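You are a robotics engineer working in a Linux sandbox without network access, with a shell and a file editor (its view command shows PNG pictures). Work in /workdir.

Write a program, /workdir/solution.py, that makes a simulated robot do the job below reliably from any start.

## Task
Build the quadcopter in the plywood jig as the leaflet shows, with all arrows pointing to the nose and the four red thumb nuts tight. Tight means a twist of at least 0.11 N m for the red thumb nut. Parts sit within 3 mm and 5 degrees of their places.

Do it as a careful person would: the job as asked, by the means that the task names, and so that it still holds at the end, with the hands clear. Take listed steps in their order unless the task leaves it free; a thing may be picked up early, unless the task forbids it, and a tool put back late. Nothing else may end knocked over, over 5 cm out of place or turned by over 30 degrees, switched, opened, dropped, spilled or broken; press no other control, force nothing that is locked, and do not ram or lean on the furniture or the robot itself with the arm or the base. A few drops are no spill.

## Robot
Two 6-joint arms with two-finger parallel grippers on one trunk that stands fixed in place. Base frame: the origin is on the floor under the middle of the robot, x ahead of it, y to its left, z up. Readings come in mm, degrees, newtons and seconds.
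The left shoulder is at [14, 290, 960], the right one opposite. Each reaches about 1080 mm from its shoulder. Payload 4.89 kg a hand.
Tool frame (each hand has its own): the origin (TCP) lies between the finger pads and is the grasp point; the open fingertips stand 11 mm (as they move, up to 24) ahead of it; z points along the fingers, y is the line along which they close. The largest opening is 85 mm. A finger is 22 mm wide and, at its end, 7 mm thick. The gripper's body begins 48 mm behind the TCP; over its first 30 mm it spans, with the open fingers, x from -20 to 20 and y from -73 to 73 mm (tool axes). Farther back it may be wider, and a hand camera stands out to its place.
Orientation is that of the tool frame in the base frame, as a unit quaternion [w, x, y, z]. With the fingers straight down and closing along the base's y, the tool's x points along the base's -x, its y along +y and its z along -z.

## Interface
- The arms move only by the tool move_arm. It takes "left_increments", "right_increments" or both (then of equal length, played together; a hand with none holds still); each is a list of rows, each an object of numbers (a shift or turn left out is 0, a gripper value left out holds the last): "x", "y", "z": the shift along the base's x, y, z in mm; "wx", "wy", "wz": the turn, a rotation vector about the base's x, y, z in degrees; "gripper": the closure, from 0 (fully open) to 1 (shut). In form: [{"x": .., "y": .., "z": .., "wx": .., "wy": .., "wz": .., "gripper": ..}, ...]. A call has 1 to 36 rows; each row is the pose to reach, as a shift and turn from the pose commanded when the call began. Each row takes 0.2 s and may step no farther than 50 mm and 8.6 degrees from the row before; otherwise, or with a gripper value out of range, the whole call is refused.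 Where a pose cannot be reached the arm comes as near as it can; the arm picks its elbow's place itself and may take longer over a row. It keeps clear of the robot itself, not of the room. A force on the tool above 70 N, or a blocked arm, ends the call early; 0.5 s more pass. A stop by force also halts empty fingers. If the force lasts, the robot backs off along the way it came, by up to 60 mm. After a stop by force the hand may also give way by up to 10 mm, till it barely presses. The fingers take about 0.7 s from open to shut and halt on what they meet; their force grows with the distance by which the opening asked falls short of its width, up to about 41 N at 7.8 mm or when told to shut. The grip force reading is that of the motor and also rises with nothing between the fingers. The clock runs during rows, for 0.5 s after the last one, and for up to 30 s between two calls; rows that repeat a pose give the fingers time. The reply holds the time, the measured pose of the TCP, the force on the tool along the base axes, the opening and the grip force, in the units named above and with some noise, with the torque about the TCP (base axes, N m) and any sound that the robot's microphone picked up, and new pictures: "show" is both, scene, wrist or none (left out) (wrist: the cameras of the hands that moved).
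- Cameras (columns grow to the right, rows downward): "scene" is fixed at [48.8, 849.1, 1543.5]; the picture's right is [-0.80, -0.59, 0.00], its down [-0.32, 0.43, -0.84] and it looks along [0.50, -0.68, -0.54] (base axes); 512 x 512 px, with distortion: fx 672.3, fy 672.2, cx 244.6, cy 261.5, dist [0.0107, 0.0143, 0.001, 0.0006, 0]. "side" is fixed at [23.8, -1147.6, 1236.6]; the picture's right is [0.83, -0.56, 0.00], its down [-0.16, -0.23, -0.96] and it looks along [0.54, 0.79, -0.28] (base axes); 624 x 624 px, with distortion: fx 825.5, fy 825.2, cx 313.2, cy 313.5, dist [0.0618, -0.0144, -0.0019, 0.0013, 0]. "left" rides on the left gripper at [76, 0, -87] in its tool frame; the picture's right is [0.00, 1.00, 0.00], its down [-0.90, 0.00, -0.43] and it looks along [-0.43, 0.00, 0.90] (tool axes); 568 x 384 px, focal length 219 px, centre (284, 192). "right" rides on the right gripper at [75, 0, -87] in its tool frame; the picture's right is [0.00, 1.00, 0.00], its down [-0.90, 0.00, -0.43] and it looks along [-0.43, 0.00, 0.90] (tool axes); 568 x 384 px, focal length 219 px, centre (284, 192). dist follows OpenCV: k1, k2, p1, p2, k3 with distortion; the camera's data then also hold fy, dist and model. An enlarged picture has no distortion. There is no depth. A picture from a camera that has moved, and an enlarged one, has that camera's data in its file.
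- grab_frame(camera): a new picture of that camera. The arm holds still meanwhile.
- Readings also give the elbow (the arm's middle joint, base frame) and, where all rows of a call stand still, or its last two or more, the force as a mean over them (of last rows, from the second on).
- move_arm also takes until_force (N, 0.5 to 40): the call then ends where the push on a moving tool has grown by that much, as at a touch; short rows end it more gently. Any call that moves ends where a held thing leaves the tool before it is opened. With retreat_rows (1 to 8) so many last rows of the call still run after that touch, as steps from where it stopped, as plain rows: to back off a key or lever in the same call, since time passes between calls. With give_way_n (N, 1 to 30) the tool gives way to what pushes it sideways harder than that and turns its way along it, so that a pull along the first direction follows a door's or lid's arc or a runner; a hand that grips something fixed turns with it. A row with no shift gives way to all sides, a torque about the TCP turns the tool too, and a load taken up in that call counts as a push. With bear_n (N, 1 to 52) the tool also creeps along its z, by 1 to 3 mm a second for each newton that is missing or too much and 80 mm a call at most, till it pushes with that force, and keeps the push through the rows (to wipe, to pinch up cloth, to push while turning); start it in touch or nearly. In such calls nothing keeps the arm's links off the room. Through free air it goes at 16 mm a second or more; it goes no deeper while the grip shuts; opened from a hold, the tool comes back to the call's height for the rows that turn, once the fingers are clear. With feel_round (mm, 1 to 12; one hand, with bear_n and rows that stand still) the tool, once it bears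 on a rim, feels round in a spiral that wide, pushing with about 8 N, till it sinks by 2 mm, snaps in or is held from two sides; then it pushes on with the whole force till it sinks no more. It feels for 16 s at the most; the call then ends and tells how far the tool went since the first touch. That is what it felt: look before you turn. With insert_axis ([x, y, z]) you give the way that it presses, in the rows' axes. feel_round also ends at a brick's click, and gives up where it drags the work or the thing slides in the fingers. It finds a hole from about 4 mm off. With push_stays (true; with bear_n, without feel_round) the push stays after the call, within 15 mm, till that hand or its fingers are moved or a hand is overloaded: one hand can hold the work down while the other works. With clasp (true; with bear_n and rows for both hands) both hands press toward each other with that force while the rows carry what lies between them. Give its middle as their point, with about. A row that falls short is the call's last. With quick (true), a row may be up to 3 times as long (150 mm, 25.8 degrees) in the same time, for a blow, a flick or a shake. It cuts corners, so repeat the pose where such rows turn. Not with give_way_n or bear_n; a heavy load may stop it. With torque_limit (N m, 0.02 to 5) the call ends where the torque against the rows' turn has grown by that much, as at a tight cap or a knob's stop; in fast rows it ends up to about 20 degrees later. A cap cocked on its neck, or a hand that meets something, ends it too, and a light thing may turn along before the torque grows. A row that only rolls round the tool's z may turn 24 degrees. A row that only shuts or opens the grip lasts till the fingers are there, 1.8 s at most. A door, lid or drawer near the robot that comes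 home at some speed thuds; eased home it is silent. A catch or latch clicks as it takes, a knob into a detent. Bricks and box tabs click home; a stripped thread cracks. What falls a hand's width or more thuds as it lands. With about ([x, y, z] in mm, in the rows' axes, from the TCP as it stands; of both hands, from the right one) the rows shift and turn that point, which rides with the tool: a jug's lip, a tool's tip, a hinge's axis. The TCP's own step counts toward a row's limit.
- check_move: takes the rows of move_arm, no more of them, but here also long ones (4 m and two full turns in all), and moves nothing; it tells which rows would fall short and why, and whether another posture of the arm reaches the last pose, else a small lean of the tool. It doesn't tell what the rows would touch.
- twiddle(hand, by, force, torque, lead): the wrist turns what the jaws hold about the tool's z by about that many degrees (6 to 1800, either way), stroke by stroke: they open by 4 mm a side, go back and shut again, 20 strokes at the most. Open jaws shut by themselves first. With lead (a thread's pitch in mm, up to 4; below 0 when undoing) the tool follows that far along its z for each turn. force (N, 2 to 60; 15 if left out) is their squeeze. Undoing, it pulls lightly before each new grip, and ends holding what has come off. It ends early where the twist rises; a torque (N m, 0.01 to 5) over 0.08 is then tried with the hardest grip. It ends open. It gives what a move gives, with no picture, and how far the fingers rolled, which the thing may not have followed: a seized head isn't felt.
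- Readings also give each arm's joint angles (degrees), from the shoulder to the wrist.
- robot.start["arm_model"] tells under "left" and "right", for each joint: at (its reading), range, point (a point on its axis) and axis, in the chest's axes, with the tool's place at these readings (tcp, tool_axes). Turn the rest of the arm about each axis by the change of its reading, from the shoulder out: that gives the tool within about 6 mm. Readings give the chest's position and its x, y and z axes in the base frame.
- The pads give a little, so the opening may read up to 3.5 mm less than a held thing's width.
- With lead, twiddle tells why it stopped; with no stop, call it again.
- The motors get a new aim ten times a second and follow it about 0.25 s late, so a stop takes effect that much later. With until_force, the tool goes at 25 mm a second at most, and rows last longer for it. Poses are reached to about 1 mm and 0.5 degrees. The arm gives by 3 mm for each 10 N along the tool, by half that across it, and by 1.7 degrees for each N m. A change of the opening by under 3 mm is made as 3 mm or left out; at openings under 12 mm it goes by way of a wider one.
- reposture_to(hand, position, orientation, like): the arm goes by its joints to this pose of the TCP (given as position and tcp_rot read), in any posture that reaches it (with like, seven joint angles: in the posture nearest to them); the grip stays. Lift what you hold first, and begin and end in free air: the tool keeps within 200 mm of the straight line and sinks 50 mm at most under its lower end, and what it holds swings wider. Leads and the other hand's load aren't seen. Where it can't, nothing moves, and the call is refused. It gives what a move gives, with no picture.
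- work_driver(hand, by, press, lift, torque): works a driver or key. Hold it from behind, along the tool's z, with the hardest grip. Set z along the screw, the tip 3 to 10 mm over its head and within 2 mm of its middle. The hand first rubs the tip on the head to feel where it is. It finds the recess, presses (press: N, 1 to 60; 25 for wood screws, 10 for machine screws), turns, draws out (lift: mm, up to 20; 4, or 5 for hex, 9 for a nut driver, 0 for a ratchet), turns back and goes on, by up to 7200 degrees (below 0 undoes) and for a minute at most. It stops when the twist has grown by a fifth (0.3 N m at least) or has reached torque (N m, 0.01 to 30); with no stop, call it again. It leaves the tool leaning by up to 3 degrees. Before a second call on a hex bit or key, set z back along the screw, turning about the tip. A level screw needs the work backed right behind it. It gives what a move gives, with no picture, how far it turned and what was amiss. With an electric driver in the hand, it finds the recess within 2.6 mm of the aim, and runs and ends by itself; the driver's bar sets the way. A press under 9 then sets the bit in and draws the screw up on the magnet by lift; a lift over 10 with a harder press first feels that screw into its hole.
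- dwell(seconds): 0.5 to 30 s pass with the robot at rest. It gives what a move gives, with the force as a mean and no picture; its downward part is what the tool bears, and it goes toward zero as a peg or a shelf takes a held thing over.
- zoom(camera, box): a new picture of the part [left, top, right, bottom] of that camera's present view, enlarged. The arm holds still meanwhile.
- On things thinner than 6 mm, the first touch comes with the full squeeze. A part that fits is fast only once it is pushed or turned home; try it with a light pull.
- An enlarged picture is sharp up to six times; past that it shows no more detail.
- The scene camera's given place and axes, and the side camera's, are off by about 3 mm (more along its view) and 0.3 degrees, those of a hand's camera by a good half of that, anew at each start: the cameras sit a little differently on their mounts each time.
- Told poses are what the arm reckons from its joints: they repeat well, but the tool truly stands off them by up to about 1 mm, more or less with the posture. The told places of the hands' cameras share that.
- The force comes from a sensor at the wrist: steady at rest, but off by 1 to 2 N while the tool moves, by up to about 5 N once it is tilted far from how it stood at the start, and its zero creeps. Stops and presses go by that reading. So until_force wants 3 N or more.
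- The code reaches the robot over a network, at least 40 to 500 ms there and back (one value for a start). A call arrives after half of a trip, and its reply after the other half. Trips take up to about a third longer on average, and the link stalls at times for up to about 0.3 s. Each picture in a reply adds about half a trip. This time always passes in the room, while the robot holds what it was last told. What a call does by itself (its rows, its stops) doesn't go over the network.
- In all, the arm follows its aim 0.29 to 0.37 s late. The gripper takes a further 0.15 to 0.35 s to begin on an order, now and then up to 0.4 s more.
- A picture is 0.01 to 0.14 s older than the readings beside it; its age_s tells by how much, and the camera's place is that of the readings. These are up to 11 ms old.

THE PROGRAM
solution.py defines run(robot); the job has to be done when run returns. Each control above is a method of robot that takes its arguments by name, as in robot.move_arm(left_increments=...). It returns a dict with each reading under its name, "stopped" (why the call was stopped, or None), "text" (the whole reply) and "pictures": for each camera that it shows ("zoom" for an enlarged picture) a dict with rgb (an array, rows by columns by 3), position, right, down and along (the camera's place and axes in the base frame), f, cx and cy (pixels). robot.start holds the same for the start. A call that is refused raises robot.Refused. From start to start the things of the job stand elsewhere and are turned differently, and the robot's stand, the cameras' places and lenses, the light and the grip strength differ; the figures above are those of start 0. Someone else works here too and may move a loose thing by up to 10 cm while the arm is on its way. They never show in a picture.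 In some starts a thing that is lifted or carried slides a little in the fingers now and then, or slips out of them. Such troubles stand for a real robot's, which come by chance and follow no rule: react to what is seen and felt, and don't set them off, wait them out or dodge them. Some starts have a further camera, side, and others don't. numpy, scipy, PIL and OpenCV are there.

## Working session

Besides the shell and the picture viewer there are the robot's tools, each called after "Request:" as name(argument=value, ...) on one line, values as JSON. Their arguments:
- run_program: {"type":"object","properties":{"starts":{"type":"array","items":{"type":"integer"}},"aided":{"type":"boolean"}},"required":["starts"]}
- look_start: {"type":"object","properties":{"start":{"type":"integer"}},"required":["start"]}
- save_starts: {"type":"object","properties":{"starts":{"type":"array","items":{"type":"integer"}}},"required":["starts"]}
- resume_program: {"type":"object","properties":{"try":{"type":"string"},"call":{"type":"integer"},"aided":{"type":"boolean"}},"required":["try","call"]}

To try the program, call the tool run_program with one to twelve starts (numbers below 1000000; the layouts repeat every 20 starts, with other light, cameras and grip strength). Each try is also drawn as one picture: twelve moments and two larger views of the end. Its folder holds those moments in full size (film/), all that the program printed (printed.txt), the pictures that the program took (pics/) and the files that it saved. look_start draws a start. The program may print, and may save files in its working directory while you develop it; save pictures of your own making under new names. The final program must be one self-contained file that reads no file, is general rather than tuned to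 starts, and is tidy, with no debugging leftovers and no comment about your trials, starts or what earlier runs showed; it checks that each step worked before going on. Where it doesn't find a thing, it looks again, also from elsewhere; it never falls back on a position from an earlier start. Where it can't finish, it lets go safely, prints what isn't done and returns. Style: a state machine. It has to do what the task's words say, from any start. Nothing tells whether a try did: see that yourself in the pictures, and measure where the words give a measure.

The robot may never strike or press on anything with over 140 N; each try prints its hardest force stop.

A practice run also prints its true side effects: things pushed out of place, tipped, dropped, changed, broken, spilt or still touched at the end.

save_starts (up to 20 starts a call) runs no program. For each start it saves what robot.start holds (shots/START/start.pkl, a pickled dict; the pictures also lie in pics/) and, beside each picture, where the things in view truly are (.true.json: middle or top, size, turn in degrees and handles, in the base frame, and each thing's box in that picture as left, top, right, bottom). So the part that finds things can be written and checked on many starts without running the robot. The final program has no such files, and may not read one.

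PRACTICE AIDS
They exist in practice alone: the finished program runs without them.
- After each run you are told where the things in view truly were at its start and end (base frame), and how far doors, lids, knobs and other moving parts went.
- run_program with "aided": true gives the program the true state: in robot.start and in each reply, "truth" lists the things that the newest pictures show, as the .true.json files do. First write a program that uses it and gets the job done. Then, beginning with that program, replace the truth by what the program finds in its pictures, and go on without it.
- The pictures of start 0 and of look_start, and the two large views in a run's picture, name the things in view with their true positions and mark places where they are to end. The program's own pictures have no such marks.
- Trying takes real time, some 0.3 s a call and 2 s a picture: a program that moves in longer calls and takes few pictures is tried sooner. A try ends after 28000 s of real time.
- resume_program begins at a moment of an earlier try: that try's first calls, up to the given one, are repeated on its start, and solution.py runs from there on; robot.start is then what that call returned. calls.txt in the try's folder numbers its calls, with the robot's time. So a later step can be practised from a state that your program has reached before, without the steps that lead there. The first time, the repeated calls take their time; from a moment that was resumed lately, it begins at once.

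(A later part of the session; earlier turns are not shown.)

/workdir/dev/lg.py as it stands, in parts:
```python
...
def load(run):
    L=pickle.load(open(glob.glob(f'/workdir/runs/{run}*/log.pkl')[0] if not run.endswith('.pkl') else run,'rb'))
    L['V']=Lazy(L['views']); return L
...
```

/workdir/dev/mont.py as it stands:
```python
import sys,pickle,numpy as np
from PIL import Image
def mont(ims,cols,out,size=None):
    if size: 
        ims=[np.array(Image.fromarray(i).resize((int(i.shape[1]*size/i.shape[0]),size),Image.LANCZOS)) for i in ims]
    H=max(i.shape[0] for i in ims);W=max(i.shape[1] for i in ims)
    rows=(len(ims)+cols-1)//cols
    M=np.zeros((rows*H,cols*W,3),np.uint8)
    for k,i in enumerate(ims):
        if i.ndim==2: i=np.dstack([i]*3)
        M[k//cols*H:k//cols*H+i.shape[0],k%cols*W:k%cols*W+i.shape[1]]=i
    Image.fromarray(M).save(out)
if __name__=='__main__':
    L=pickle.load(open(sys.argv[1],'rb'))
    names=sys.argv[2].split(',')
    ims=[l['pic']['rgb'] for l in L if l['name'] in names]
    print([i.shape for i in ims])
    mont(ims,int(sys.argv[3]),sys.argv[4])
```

Request:
run_program(starts=[120,121,122,123,124,125,126,127,128,129])

```text
start 120: the program ran to its end; ended at 1379 s after 384 calls; force stops 0; side effects: none; picture: runs/028_start120/film.png
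truly, at the start (base frame, mm): stud plate middle [845.0, -192.0, 774.0], turned -151.0 degrees; orange motor arm middle [700.0, 227.0, 771.0], turned -88.0 degrees; orange motor arm middle [667.0, 59.0, 767.0], turned 172.0 degrees; blue motor arm middle [633.0, 241.0, 761.0], turned -104.0 degrees; blue motor arm middle [894.0, 227.0, 771.0], turned -92.0 degrees; battery deck middle [875.0, -373.0, 756.0], turned -88.0 degrees; speed controller middle [691.0, -236.0, 745.0], turned -89.0 degrees; flight controller middle [721.0, -306.0, 744.0], turned 162.0 degrees; camera pod middle [624.0, -204.0, 752.0], turned -12.0 degrees; video transmitter middle [644.0, -318.0, 756.0], turned -90.0 degrees; frame spacer middle [718.0, -410.0, 755.0], turned 69.0 degrees; frame spacer middle [645.0, -369.0, 755.0], turned -53.0 degrees; frame spacer middle [759.0, -406.0, 755.0], turned -166.0 degrees; frame spacer middle [603.0, -368.0, 755.0], turned -63.0 degrees; red thumb nut middle [611.0, -57.0, 746.0], turned -90.0 degrees; red thumb nut middle [623.0, -261.0, 746.0], turned -68.0 degrees
truly, at the end (base frame, mm): stud plate middle [785.0, -20.0, 784.0], turned -90.0 degrees; orange motor arm middle [722.0, -85.0, 778.0], turned -134.0 degrees; orange motor arm middle [721.0, 44.0, 778.0], turned 135.0 degrees; blue motor arm middle [849.0, -84.0, 778.0], turned -45.0 degrees; blue motor arm middle [848.0, 45.0, 778.0], turned 46.0 degrees; battery deck middle [785.0, -20.0, 801.0], turned -90.0 degrees; speed controller middle [790.0, -20.0, 774.0], turned -90.0 degrees; flight controller middle [785.0, -20.0, 784.0], turned -90.0 degrees; camera pod middle [716.0, -21.0, 775.0], turned -90.0 degrees; video transmitter middle [863.0, -19.0, 779.0], turned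 -89.0 degrees; frame spacer middle [817.0, -51.0, 784.0], turned 38.0 degrees; frame spacer middle [817.0, 12.0, 784.0], turned 31.0 degrees; frame spacer middle [753.0, 12.0, 784.0], turned 155.0 degrees; frame spacer middle [753.0, -52.0, 784.0], turned -2.0 degrees; red thumb nut middle [753.0, 12.0, 807.0], turned -108.0 degrees; red thumb nut middle [817.0, 12.0, 807.0], turned -72.0 degrees
The quadcopter is built and its four thumb nuts are tight.

start 121: the program ran to its end; ended at 1418 s after 412 calls; force stops 0; side effects: none; picture: runs/028_start121/film.png
truly, at the start (base frame, mm): stud plate middle [854.0, -52.0, 777.0], turned 162.0 degrees; orange motor arm middle [652.0, 361.0, 767.0], turned -99.0 degrees; orange motor arm middle [792.0, 370.0, 771.0], turned -91.0 degrees; blue motor arm middle [743.0, 380.0, 771.0], turned -92.0 degrees; blue motor arm middle [873.0, 374.0, 771.0], turned -95.0 degrees; battery deck middle [863.0, -203.0, 756.0], turned -90.0 degrees; speed controller middle [691.0, -54.0, 745.0], turned -123.0 degrees; flight controller middle [726.0, -138.0, 745.0], turned -90.0 degrees; camera pod middle [617.0, -165.0, 752.0], turned -90.0 degrees; video transmitter middle [829.0, -290.0, 756.0], turned -97.0 degrees; frame spacer middle [616.0, 211.0, 755.0], turned -14.0 degrees; frame spacer middle [614.0, 103.0, 755.0], turned 128.0 degrees; frame spacer middle [725.0, -263.0, 755.0], turned -166.0 degrees; frame spacer middle [644.0, 67.0, 755.0], turned 115.0 degrees; red thumb nut middle [605.0, -16.0, 746.0], turned -101.0 degrees; red thumb nut middle [606.0, -117.0, 746.0], turned -172.0 degrees
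truly, at the end (base frame, mm): stud plate middle [785.0, 130.0, 784.0], turned -90.0 degrees; orange motor arm middle [721.0, 194.0, 778.0], turned 135.0 degrees; orange motor arm middle [722.0, 66.0, 778.0], turned -135.0 degrees; blue motor arm middle [849.0, 66.0, 778.0], turned -45.0 degrees; blue motor arm middle [850.0, 194.0, 778.0], turned 45.0 degrees; battery deck middle [785.0, 130.0, 801.0], turned -90.0 degrees; speed controller middle [790.0, 130.0, 774.0], turned -89.0 degrees; flight controller middle [785.0, 130.0, 784.0], turned -89.0 degrees; camera pod middle [717.0, 129.0, 775.0], turned -90.0 degrees; video transmitter middle [864.0, 130.0, 779.0], turned -90.0 degrees; frame spacer middle [753.0, 162.0, 784.0], turned -43.0 degrees; frame spacer middle [753.0, 98.0, 784.0], turned -170.0 degrees; frame spacer middle [817.0, 162.0, 784.0], turned -65.0 degrees; frame spacer middle [817.0, 98.0, 784.0], turned 68.0 degrees; red thumb nut middle [817.0, 162.0, 807.0], turned -155.0 degrees; red thumb nut middle [817.0, 98.0, 807.0], turned 141.0 degrees
The quadcopter is built and its four thumb nuts are tight.

start 122: the program ran to its end; ended at 1442 s after 402 calls; force stops 0; side effects: none; picture: runs/028_start122/film.png
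truly, at the start (base frame, mm): stud plate middle [777.0, 27.0, 776.0], turned 142.0 degrees; orange motor arm middle [700.0, 377.0, 771.0], turned -88.0 degrees; orange motor arm middle [619.0, 335.0, 761.0], turned -71.0 degrees; blue motor arm middle [820.0, 351.0, 767.0], turned -76.0 degrees; blue motor arm middle [894.0, 377.0, 771.0], turned -92.0 degrees; battery deck middle [863.0, -203.0, 756.0], turned -90.0 degrees; speed controller middle [727.0, -71.0, 745.0], turned -74.0 degrees; flight controller middle [678.0, -282.0, 744.0], turned 110.0 degrees; camera pod middle [739.0, -148.0, 752.0], turned 37.0 degrees; video transmitter middle [643.0, -197.0, 756.0], turned -45.0 degrees; frame spacer middle [655.0, -120.0, 755.0], turned -53.0 degrees; frame spacer middle [644.0, 212.0, 755.0], turned 15.0 degrees; frame spacer middle [833.0, -281.0, 755.0], turned 171.0 degrees; frame spacer middle [628.0, 91.0, 755.0], turned -97.0 degrees; red thumb nut middle [663.0, -53.0, 746.0], turned -57.0 degrees; red thumb nut middle [623.0, 142.0, 746.0], turned -27.0 degrees
truly, at the end (base frame, mm): stud plate middle [785.0, 130.0, 784.0], turned -90.0 degrees; orange motor arm middle [720.0, 67.0, 778.0], turned -135.0 degrees; orange motor arm middle [721.0, 195.0, 778.0], turned 135.0 degrees; blue motor arm middle [849.0, 193.0, 778.0], turned 44.0 degrees; blue motor arm middle [849.0, 66.0, 778.0], turned -45.0 degrees; battery deck middle [785.0, 130.0, 801.0], turned -90.0 degrees; speed controller middle [790.0, 130.0, 774.0], turned -90.0 degrees; flight controller middle [785.0, 130.0, 784.0], turned -90.0 degrees; camera pod middle [716.0, 131.0, 775.0], turned -91.0 degrees; video transmitter middle [863.0, 130.0, 779.0], turned -90.0 degrees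; frame spacer middle [752.0, 99.0, 784.0], turned 22.0 degrees; frame spacer middle [817.0, 162.0, 784.0], turned 28.0 degrees; frame spacer middle [816.0, 98.0, 784.0], turned 156.0 degrees; frame spacer middle [753.0, 163.0, 784.0], turned -127.0 degrees; red thumb nut middle [816.0, 98.0, 807.0], turned -46.0 degrees; red thumb nut middle [817.0, 162.0, 807.0], turned -60.0 degrees
The quadcopter is built and its four thumb nuts are tight.

start 123: the program ran to its end; ended at 1545 s after 455 calls; force stops 0; side effects: none; picture: runs/028_start123/film.png
truly, at the start (base frame, mm): stud plate middle [782.0, -26.0, 776.0], turned -33.0 degrees; orange motor arm middle [659.0, 386.0, 764.0], turned -45.0 degrees; orange motor arm middle [829.0, 377.0, 771.0], turned -91.0 degrees; blue motor arm middle [765.0, 377.0, 771.0], turned -89.0 degrees; blue motor arm middle [894.0, 377.0, 771.0], turned -92.0 degrees; battery deck middle [863.0, -203.0, 756.0], turned -90.0 degrees; speed controller middle [740.0, -52.0, 745.0], turned -90.0 degrees; flight controller middle [628.0, 176.0, 744.0], turned 0.0 degrees; camera pod middle [665.0, -275.0, 752.0], turned 139.0 degrees; video transmitter middle [741.0, -258.0, 756.0], turned -90.0 degrees; frame spacer middle [607.0, 14.0, 755.0], turned 86.0 degrees; frame spacer middle [627.0, 124.0, 755.0], turned -119.0 degrees; frame spacer middle [616.0, -130.0, 755.0], turned 165.0 degrees; frame spacer middle [603.0, -35.0, 755.0], turned -114.0 degrees; red thumb nut middle [603.0, -182.0, 746.0], turned -10.0 degrees; red thumb nut middle [828.0, -288.0, 746.0], turned -128.0 degrees
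truly, at the end (base frame, mm): stud plate middle [785.0, 130.0, 784.0], turned -90.0 degrees; orange motor arm middle [721.0, 194.0, 778.0], turned 135.0 degrees; orange motor arm middle [720.0, 66.0, 778.0], turned -136.0 degrees; blue motor arm middle [849.0, 66.0, 778.0], turned -45.0 degrees; blue motor arm middle [849.0, 194.0, 778.0], turned 45.0 degrees; battery deck middle [785.0, 130.0, 801.0], turned -90.0 degrees; speed controller middle [790.0, 130.0, 774.0], turned -91.0 degrees; flight controller middle [785.0, 130.0, 784.0], turned -91.0 degrees; camera pod middle [716.0, 130.0, 775.0], turned -90.0 degrees; video transmitter middle [864.0, 130.0, 779.0], turned -90.0 degrees; frame spacer middle [817.0, 162.0, 784.0], turned 157.0 degrees; frame spacer middle [753.0, 98.0, 784.0], turned -68.0 degrees; frame spacer middle [753.0, 162.0, 784.0], turned 147.0 degrees; frame spacer middle [817.0, 98.0, 784.0], turned -112.0 degrees; red thumb nut middle [817.0, 162.0, 807.0], turned 16.0 degrees; red thumb nut middle [753.0, 98.0, 807.0], turned -149.0 degrees
The quadcopter is built and its four thumb nuts are tight.

start 124: the program ran to its end; ended at 1392 s after 408 calls; force stops 0; side effects: none; picture: runs/028_start124/film.png
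truly, at the start (base frame, mm): stud plate middle [804.0, -197.0, 778.0], turned 46.0 degrees; orange motor arm middle [621.0, 303.0, 764.0], turned -63.0 degrees; orange motor arm middle [783.0, 252.0, 771.0], turned -95.0 degrees; blue motor arm middle [718.0, 256.0, 771.0], turned -93.0 degrees; blue motor arm middle [848.0, 248.0, 771.0], turned -96.0 degrees; battery deck middle [898.0, -343.0, 756.0], turned -83.0 degrees; speed controller middle [668.0, -320.0, 745.0], turned 105.0 degrees; flight controller middle [710.0, -200.0, 745.0], turned -109.0 degrees; camera pod middle [658.0, -453.0, 752.0], turned 91.0 degrees; video transmitter middle [737.0, -406.0, 756.0], turned -125.0 degrees; frame spacer middle [621.0, -14.0, 755.0], turned 61.0 degrees; frame spacer middle [618.0, 87.0, 755.0], turned 26.0 degrees; frame spacer middle [613.0, -321.0, 755.0], turned 109.0 degrees; frame spacer middle [646.0, -127.0, 755.0], turned 41.0 degrees; red thumb nut middle [773.0, -331.0, 746.0], turned 162.0 degrees; red thumb nut middle [635.0, -181.0, 746.0], turned -178.0 degrees
truly, at the end (base frame, mm): stud plate middle [785.0, -20.0, 784.0], turned -90.0 degrees; orange motor arm middle [722.0, 45.0, 778.0], turned 135.0 degrees; orange motor arm middle [721.0, -84.0, 778.0], turned -135.0 degrees; blue motor arm middle [850.0, 43.0, 778.0], turned 45.0 degrees; blue motor arm middle [850.0, -84.0, 778.0], turned -45.0 degrees; battery deck middle [785.0, -20.0, 801.0], turned -90.0 degrees; speed controller middle [791.0, -20.0, 774.0], turned -90.0 degrees; flight controller middle [786.0, -20.0, 784.0], turned -90.0 degrees; camera pod middle [717.0, -20.0, 775.0], turned -90.0 degrees; video transmitter middle [864.0, -20.0, 779.0], turned -90.0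 degrees; frame spacer middle [817.0, -52.0, 784.0], turned 0.0 degrees; frame spacer middle [754.0, 12.0, 784.0], turned -50.0 degrees; frame spacer middle [753.0, -52.0, 784.0], turned 156.0 degrees; frame spacer middle [818.0, 12.0, 784.0], turned 84.0 degrees; red thumb nut middle [817.0, 12.0, 807.0], turned -174.0 degrees; red thumb nut middle [753.0, -52.0, 807.0], turned 66.0 degrees
The quadcopter is built and its four thumb nuts are tight.

start 125: the program ran to its end; ended at 1738 s after 511 calls; force stops 0; side effects: none; picture: runs/028_start125/film.png
truly, at the start (base frame, mm): stud plate middle [857.0, -122.0, 775.0], turned 15.0 degrees; orange motor arm middle [648.0, 156.0, 766.0], turned -102.0 degrees; orange motor arm middle [807.0, 303.0, 771.0], turned -93.0 degrees; blue motor arm middle [743.0, 306.0, 771.0], turned -91.0 degrees; blue motor arm middle [873.0, 300.0, 771.0], turned -94.0 degrees; battery deck middle [863.0, -303.0, 756.0], turned -90.0 degrees; speed controller middle [741.0, -146.0, 745.0], turned -93.0 degrees; flight controller middle [661.0, -146.0, 744.0], turned 100.0 degrees; camera pod middle [736.0, -273.0, 752.0], turned 173.0 degrees; video transmitter middle [785.0, -385.0, 756.0], turned -85.0 degrees; frame spacer middle [698.0, -315.0, 755.0], turned 141.0 degrees; frame spacer middle [612.0, -105.0, 755.0], turned -80.0 degrees; frame spacer middle [641.0, -351.0, 755.0], turned 98.0 degrees; frame spacer middle [971.0, -265.0, 755.0], turned 114.0 degrees; red thumb nut middle [689.0, -252.0, 746.0], turned -34.0 degrees; red thumb nut middle [636.0, -53.0, 746.0], turned -123.0 degrees
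truly, at the end (base frame, mm): stud plate middle [785.0, 30.0, 784.0], turned -90.0 degrees; orange motor arm middle [721.0, 94.0, 778.0], turned 135.0 degrees; orange motor arm middle [720.0, -34.0, 778.0], turned -135.0 degrees; blue motor arm middle [848.0, -35.0, 778.0], turned -46.0 degrees; blue motor arm middle [849.0, 94.0, 778.0], turned 45.0 degrees; battery deck middle [785.0, 30.0, 801.0], turned -90.0 degrees; speed controller middle [790.0, 30.0, 774.0], turned -90.0 degrees; flight controller middle [785.0, 30.0, 784.0], turned -90.0 degrees; camera pod middle [716.0, 30.0, 775.0], turned -90.0 degrees; video transmitter middle [863.0, 29.0, 779.0], turned -90.0 degrees; frame spacer middle [753.0, -2.0, 784.0], turned -173.0 degrees; frame spacer middle [816.0, -2.0, 784.0], turned -142.0 degrees; frame spacer middle [753.0, 62.0, 784.0], turned 67.0 degrees; frame spacer middle [817.0, 62.0, 784.0], turned 145.0 degrees; red thumb nut middle [753.0, -2.0, 807.0], turned 45.0 degrees; red thumb nut middle [817.0, 62.0, 807.0], turned 120.0 degrees
The quadcopter is built and its four thumb nuts are tight.

start 126: the program ran to its end; ended at 1516 s after 428 calls; force stops 0; side effects: none; picture: runs/028_start126/film.png
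truly, at the start (base frame, mm): stud plate middle [659.0, -60.0, 778.0], turned 48.0 degrees; orange motor arm middle [865.0, 438.0, 771.0], turned -141.0 degrees; orange motor arm middle [923.0, 316.0, 771.0], turned -136.0 degrees; blue motor arm middle [696.0, 388.0, 761.0], turned 37.0 degrees; blue motor arm middle [969.0, 270.0, 771.0], turned -137.0 degrees; battery deck middle [541.0, -109.0, 756.0], turned -137.0 degrees; speed controller middle [556.0, 89.0, 745.0], turned -139.0 degrees; flight controller middle [460.0, 128.0, 745.0], turned -88.0 degrees; camera pod middle [591.0, -270.0, 752.0], turned -36.0 degrees; video transmitter middle [333.0, 9.0, 756.0], turned 96.0 degrees; frame spacer middle [422.0, 2.0, 755.0], turned 146.0 degrees; frame spacer middle [524.0, 135.0, 755.0], turned -134.0 degrees; frame spacer middle [491.0, 183.0, 755.0], turned 21.0 degrees; frame spacer middle [472.0, -21.0, 755.0], turned -14.0 degrees; red thumb nut middle [455.0, 60.0, 746.0], turned -125.0 degrees; red thumb nut middle [487.0, 20.0, 746.0], turned -136.0 degrees
truly, at the end (base frame, mm): stud plate middle [718.0, 173.0, 784.0], turned -135.0 degrees; orange motor arm middle [719.0, 263.0, 778.0], turned 89.0 degrees; orange motor arm middle [628.0, 174.0, 778.0], turned 180.0 degrees; blue motor arm middle [809.0, 172.0, 778.0], turned -1.0 degrees; blue motor arm middle [717.0, 83.0, 778.0], turned -90.0 degrees; battery deck middle [718.0, 173.0, 801.0], turned -136.0 degrees; speed controller middle [722.0, 169.0, 774.0], turned -135.0 degrees; flight controller middle [718.0, 173.0, 784.0], turned -135.0 degrees; camera pod middle [670.0, 222.0, 775.0], turned -135.0 degrees; video transmitter middle [773.0, 117.0, 779.0], turned -135.0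 degrees; frame spacer middle [763.0, 172.0, 784.0], turned -159.0 degrees; frame spacer middle [718.0, 128.0, 784.0], turned 160.0 degrees; frame spacer middle [718.0, 218.0, 784.0], turned -56.0 degrees; frame spacer middle [673.0, 173.0, 784.0], turned 22.0 degrees; red thumb nut middle [763.0, 173.0, 807.0], turned -82.0 degrees; red thumb nut middle [673.0, 173.0, 807.0], turned -90.0 degrees
The quadcopter is built and its four thumb nuts are tight.

start 127: the program ran to its end; ended at 1688 s after 449 calls; force stops 0; side effects: none; picture: runs/028_start127/film.png
truly, at the start (base frame, mm): stud plate middle [884.0, 67.0, 776.0], turned -92.0 degrees; orange motor arm middle [736.0, 388.0, 771.0], turned -87.0 degrees; orange motor arm middle [865.0, 391.0, 771.0], turned -90.0 degrees; blue motor arm middle [801.0, 389.0, 771.0], turned -88.0 degrees; blue motor arm middle [931.0, 392.0, 771.0], turned -91.0 degrees; battery deck middle [913.0, -203.0, 756.0], turned -90.0 degrees; speed controller middle [712.0, -204.0, 745.0], turned 98.0 degrees; flight controller middle [682.0, -269.0, 744.0], turned 1.0 degrees; camera pod middle [662.0, 51.0, 752.0], turned -64.0 degrees; video transmitter middle [800.0, -282.0, 756.0], turned -90.0 degrees; frame spacer middle [781.0, -52.0, 755.0], turned 62.0 degrees; frame spacer middle [806.0, -133.0, 755.0], turned 119.0 degrees; frame spacer middle [897.0, -276.0, 755.0], turned 1.0 degrees; frame spacer middle [682.0, -47.0, 755.0], turned -152.0 degrees; red thumb nut middle [693.0, -11.0, 746.0], turned 134.0 degrees; red thumb nut middle [711.0, -137.0, 746.0], turned 164.0 degrees
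truly, at the end (base frame, mm): stud plate middle [835.0, 130.0, 784.0], turned -90.0 degrees; orange motor arm middle [771.0, 194.0, 778.0], turned 135.0 degrees; orange motor arm middle [771.0, 66.0, 778.0], turned -135.0 degrees; blue motor arm middle [899.0, 194.0, 778.0], turned 45.0 degrees; blue motor arm middle [900.0, 66.0, 778.0], turned -44.0 degrees; battery deck middle [835.0, 130.0, 801.0], turned -90.0 degrees; speed controller middle [840.0, 130.0, 774.0], turned -90.0 degrees; flight controller middle [835.0, 130.0, 784.0], turned -90.0 degrees; camera pod middle [766.0, 130.0, 775.0], turned -90.0 degrees; video transmitter middle [914.0, 130.0, 779.0], turned -90.0 degrees; frame spacer middle [803.0, 162.0, 784.0], turned 46.0 degrees; frame spacer middle [867.0, 98.0, 784.0], turned 111.0 degrees; frame spacer middle [867.0, 162.0, 784.0], turned 31.0 degrees; frame spacer middle [803.0, 98.0, 784.0], turned -91.0 degrees; red thumb nut middle [867.0, 162.0, 807.0], turned 53.0 degrees; red thumb nut middle [803.0, 162.0, 807.0], turned 143.0 degrees
The quadcopter is built and its four thumb nuts are tight.

start 128: the program ran to its end; ended at 1356 s after 394 calls; force stops 0; side effects: none; picture: runs/028_start128/film.png
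truly, at the start (base frame, mm): stud plate middle [741.0, -215.0, 776.0], turned -79.0 degrees; orange motor arm middle [632.0, 244.0, 761.0], turned -91.0 degrees; orange motor arm middle [829.0, 227.0, 771.0], turned -91.0 degrees; blue motor arm middle [765.0, 227.0, 771.0], turned -89.0 degrees; blue motor arm middle [894.0, 227.0, 771.0], turned -92.0 degrees; battery deck middle [863.0, -353.0, 756.0], turned -90.0 degrees; speed controller middle [755.0, -214.0, 745.0], turned -99.0 degrees; flight controller middle [681.0, -330.0, 745.0], turned 87.0 degrees; camera pod middle [675.0, -422.0, 752.0], turned -90.0 degrees; video transmitter middle [761.0, -438.0, 756.0], turned -90.0 degrees; frame spacer middle [618.0, -234.0, 755.0], turned -29.0 degrees; frame spacer middle [631.0, -144.0, 755.0], turned -24.0 degrees; frame spacer middle [755.0, -350.0, 755.0], turned -92.0 degrees; frame spacer middle [907.0, -436.0, 755.0], turned -9.0 degrees; red thumb nut middle [731.0, -392.0, 746.0], turned -155.0 degrees; red thumb nut middle [637.0, -100.0, 746.0], turned 59.0 degrees
truly, at the end (base frame, mm): stud plate middle [785.0, -20.0, 784.0], turned -90.0 degrees; orange motor arm middle [720.0, -83.0, 778.0], turned -136.0 degrees; orange motor arm middle [721.0, 44.0, 778.0], turned 135.0 degrees; blue motor arm middle [849.0, 43.0, 778.0], turned 44.0 degrees; blue motor arm middle [849.0, -85.0, 778.0], turned -45.0 degrees; battery deck middle [785.0, -20.0, 801.0], turned -90.0 degrees; speed controller middle [790.0, -20.0, 774.0], turned -90.0 degrees; flight controller middle [785.0, -20.0, 784.0], turned -90.0 degrees; camera pod middle [716.0, -19.0, 775.0], turned -90.0 degrees; video transmitter middle [863.0, -21.0, 779.0], turned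 -91.0 degrees; frame spacer middle [753.0, 12.0, 784.0], turned -72.0 degrees; frame spacer middle [817.0, -53.0, 784.0], turned -84.0 degrees; frame spacer middle [753.0, -52.0, 784.0], turned -47.0 degrees; frame spacer middle [817.0, 12.0, 784.0], turned 51.0 degrees; red thumb nut middle [817.0, 12.0, 807.0], turned -107.0 degrees; red thumb nut middle [817.0, -52.0, 807.0], turned 106.0 degrees
The quadcopter is built and its four thumb nuts are tight.

start 129: the program ran to its end; ended at 1558 s after 455 calls; force stops 0; side effects: none; picture: runs/028_start129/film.png
truly, at the start (base frame, mm): stud plate middle [800.0, -92.0, 778.0], turned -152.0 degrees; orange motor arm middle [633.0, 335.0, 761.0], turned -75.0 degrees; orange motor arm middle [844.0, 301.0, 767.0], turned -90.0 degrees; blue motor arm middle [755.0, 352.0, 771.0], turned 83.0 degrees; blue motor arm middle [894.0, 327.0, 771.0], turned -92.0 degrees; battery deck middle [863.0, -253.0, 756.0], turned -90.0 degrees; speed controller middle [674.0, -95.0, 745.0], turned -112.0 degrees; flight controller middle [1026.0, -116.0, 745.0], turned 141.0 degrees; camera pod middle [681.0, -188.0, 752.0], turned 151.0 degrees; video transmitter middle [649.0, -328.0, 756.0], turned -141.0 degrees; frame spacer middle [697.0, -240.0, 755.0], turned -31.0 degrees; frame spacer middle [618.0, -33.0, 755.0], turned -143.0 degrees; frame spacer middle [1043.0, -189.0, 755.0], turned -57.0 degrees; frame spacer middle [636.0, -191.0, 755.0], turned 167.0 degrees; red thumb nut middle [633.0, 177.0, 746.0], turned -89.0 degrees; red thumb nut middle [618.0, 94.0, 746.0], turned -86.0 degrees
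truly, at the end (base frame, mm): stud plate middle [785.0, 80.0, 784.0], turned -90.0 degrees; orange motor arm middle [721.0, 17.0, 778.0], turned -135.0 degrees; orange motor arm middle [722.0, 145.0, 778.0], turned 134.0 degrees; blue motor arm middle [849.0, 16.0, 778.0], turned -45.0 degrees; blue motor arm middle [850.0, 144.0, 778.0], turned 45.0 degrees; battery deck middle [785.0, 80.0, 801.0], turned -90.0 degrees; speed controller middle [790.0, 80.0, 774.0], turned -90.0 degrees; flight controller middle [785.0, 80.0, 784.0], turned -90.0 degrees; camera pod middle [717.0, 80.0, 775.0], turned -90.0 degrees; video transmitter middle [864.0, 80.0, 779.0], turned -90.0 degrees; frame spacer middle [753.0, 112.0, 784.0], turned -74.0 degrees; frame spacer middle [817.0, 48.0, 784.0], turned -158.0 degrees; frame spacer middle [817.0, 112.0, 784.0], turned -40.0 degrees; frame spacer middle [753.0, 48.0, 784.0], turned -155.0 degrees; red thumb nut middle [753.0, 48.0, 807.0], turned -62.0 degrees; red thumb nut middle [818.0, 112.0, 807.0], turned -125.0 degrees
The quadcopter is built and its four thumb nuts are tight.
```

```bash
cd /workdir && cat dev/nuts.py && python dev/nuts.py 028 && python - <<'E'
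import json,glob,os
for d in sorted(glob.glob('runs/028_start*')):
    calls=[l.split() for l in open(d+'/calls.txt') if l.strip()]
    zs=sorted(glob.glob(d+'/pics/*_zoom.json')); zc=[int(c[0]) for c in calls if c[3]=='zoom']
    ep=[c for f,c in zip(zs,zc) if c>31 and (lambda j:(round(j['cx']),round(j['cy']))==(488,344))(json.load(open(f)))]
    print(d,len(calls),'search scans at',ep,'twiddles',sum(c[3]=='twiddle' for c in calls))
E
```

```text
# nuts.py BATCH : the close-up after each nut's last twiddle, one row for each start
import sys,glob,re,numpy as np,cv2
from PIL import Image
from mont import mont
ims=[]
for d in sorted(glob.glob(f'/workdir/runs/{sys.argv[1]}_start*')):
    calls=[l.split()[-1] for l in open(d+'/calls.txt') if re.match(r'\s*\d+ ',l)]
    pics=sorted(glob.glob(d+'/pics/*_zoom.png'),key=lambda p:int(p.split('/')[-1].split('_')[0]))
    zooms=[i for i,c in enumerate(calls) if c=='zoom']; assert len(zooms)==len(pics),(len(zooms),len(pics))
    ks=[k for k,i in enumerate(zooms) if k and 'twiddle' in calls[zooms[k-1]:i]]
    ends=[sum(1 for j in range(zooms[k-1],zooms[k]-1) if calls[j]==calls[j+1]=='twiddle') for k in ks]
    print(d.split('/')[-1],len(ks),'tightenings; with a final twist:',ends)
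    for k in ks[-4:]:
        im=(255*(np.array(Image.open(pics[k]).convert('RGB'))/255.)**.75).astype(np.uint8); im=cv2.resize(im,(227,154),interpolation=cv2.INTER_AREA)
        cv2.putText(im,d.split('start')[-1],(3,14),0,.5,(255,255,0),1); ims.append(im)
mont(ims,8,'/workdir/v/a.png')
028_start120 4 tightenings; with a final twist: [1, 1, 1, 1]
028_start121 4 tightenings; with a final twist: [1, 1, 1, 1]
028_start122 4 tightenings; with a final twist: [1, 1, 1, 1]
028_start123 4 tightenings; with a final twist: [1, 1, 1, 1]
028_start124 4 tightenings; with a final twist: [1, 1, 1, 1]
028_start125 4 tightenings; with a final twist: [1, 1, 1, 1]
028_start126 4 tightenings; with a final twist: [1, 1, 1, 1]
028_start127 4 tightenings; with a final twist: [1, 1, 1, 1]
028_start128 4 tightenings; with a final twist: [1, 1, 1, 1]
028_start129 4 tightenings; with a final twist: [1, 1, 1, 1]
runs/028_start120 384 search scans at [] twiddles 12
runs/028_start121 412 search scans at [] twiddles 15
runs/028_start122 402 search scans at [] twiddles 15
runs/028_start123 455 search scans at [325, 343] twiddles 14
runs/028_start124 408 search scans at [331] twiddles 13
runs/028_start125 511 search scans at [108, 248, 321, 336, 351, 366, 386] twiddles 13
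runs/028_start126 428 search scans at [112, 159] twiddles 12
runs/028_start127 449 search scans at [313] twiddles 16
runs/028_start128 394 search scans at [125, 128, 131] twiddles 12
runs/028_start129 455 search scans at [41, 134] twiddles 13
```

View /workdir/v/a.png

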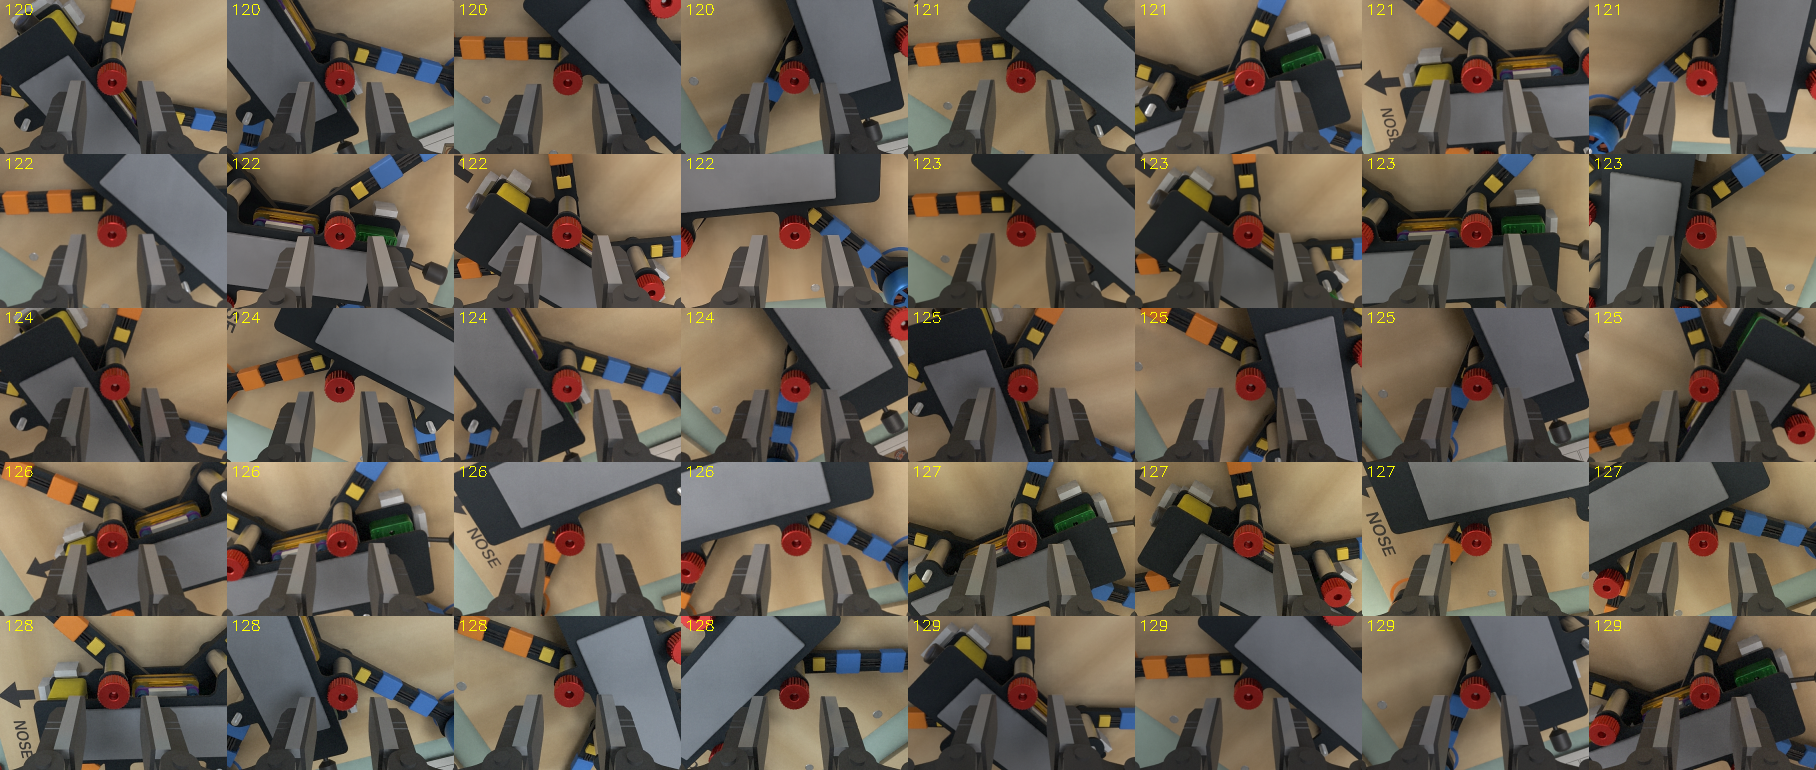

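```bash
cd /workdir && cat > dev/epi2.py <<'E'
import sys,glob,cv2,numpy as np
# one row for each RUN:call : the 3 zooms before the scan, its 2 zooms and 1 after
tiles=[]
for a in sys.argv[2:]:
    run,c0=a.split(':'); c0=int(c0); d=glob.glob(f'runs/0[23]?_start{run}')[-1]
    calls=[l.split() for l in open(d+'/calls.txt') if l.strip()]
    zs=sorted(glob.glob(d+'/pics/*_zoom.png')); zc=[int(c[0]) for c in calls if c[3]=='zoom']; k=zc.index(c0)
    for j in range(k-3,k+4):
        im=cv2.resize(cv2.imread(zs[j]),(270,183),interpolation=cv2.INTER_AREA); im=(255*(im/255.)**.8).astype(np.uint8)
        for col,w in (((0,0,0),3),((255,255,255),1)): cv2.putText(im,f'{run}:{zc[j]}',(4,16),0,0.5,col,w)
        tiles.append(im)
cv2.imwrite(sys.argv[1],np.vstack([np.hstack(tiles[i:i+7]) for i in range(0,len(tiles),7)]))
E
python dev/epi2.py v/a.png 123:325 123:343 124:331 126:112 126:159 127:313 128:125 129:41 129:134; python dev/epi2.py v/b.png 125:108 125:248 125:321 125:336 125:351 125:366 125:386
```

```text
(no output)
```

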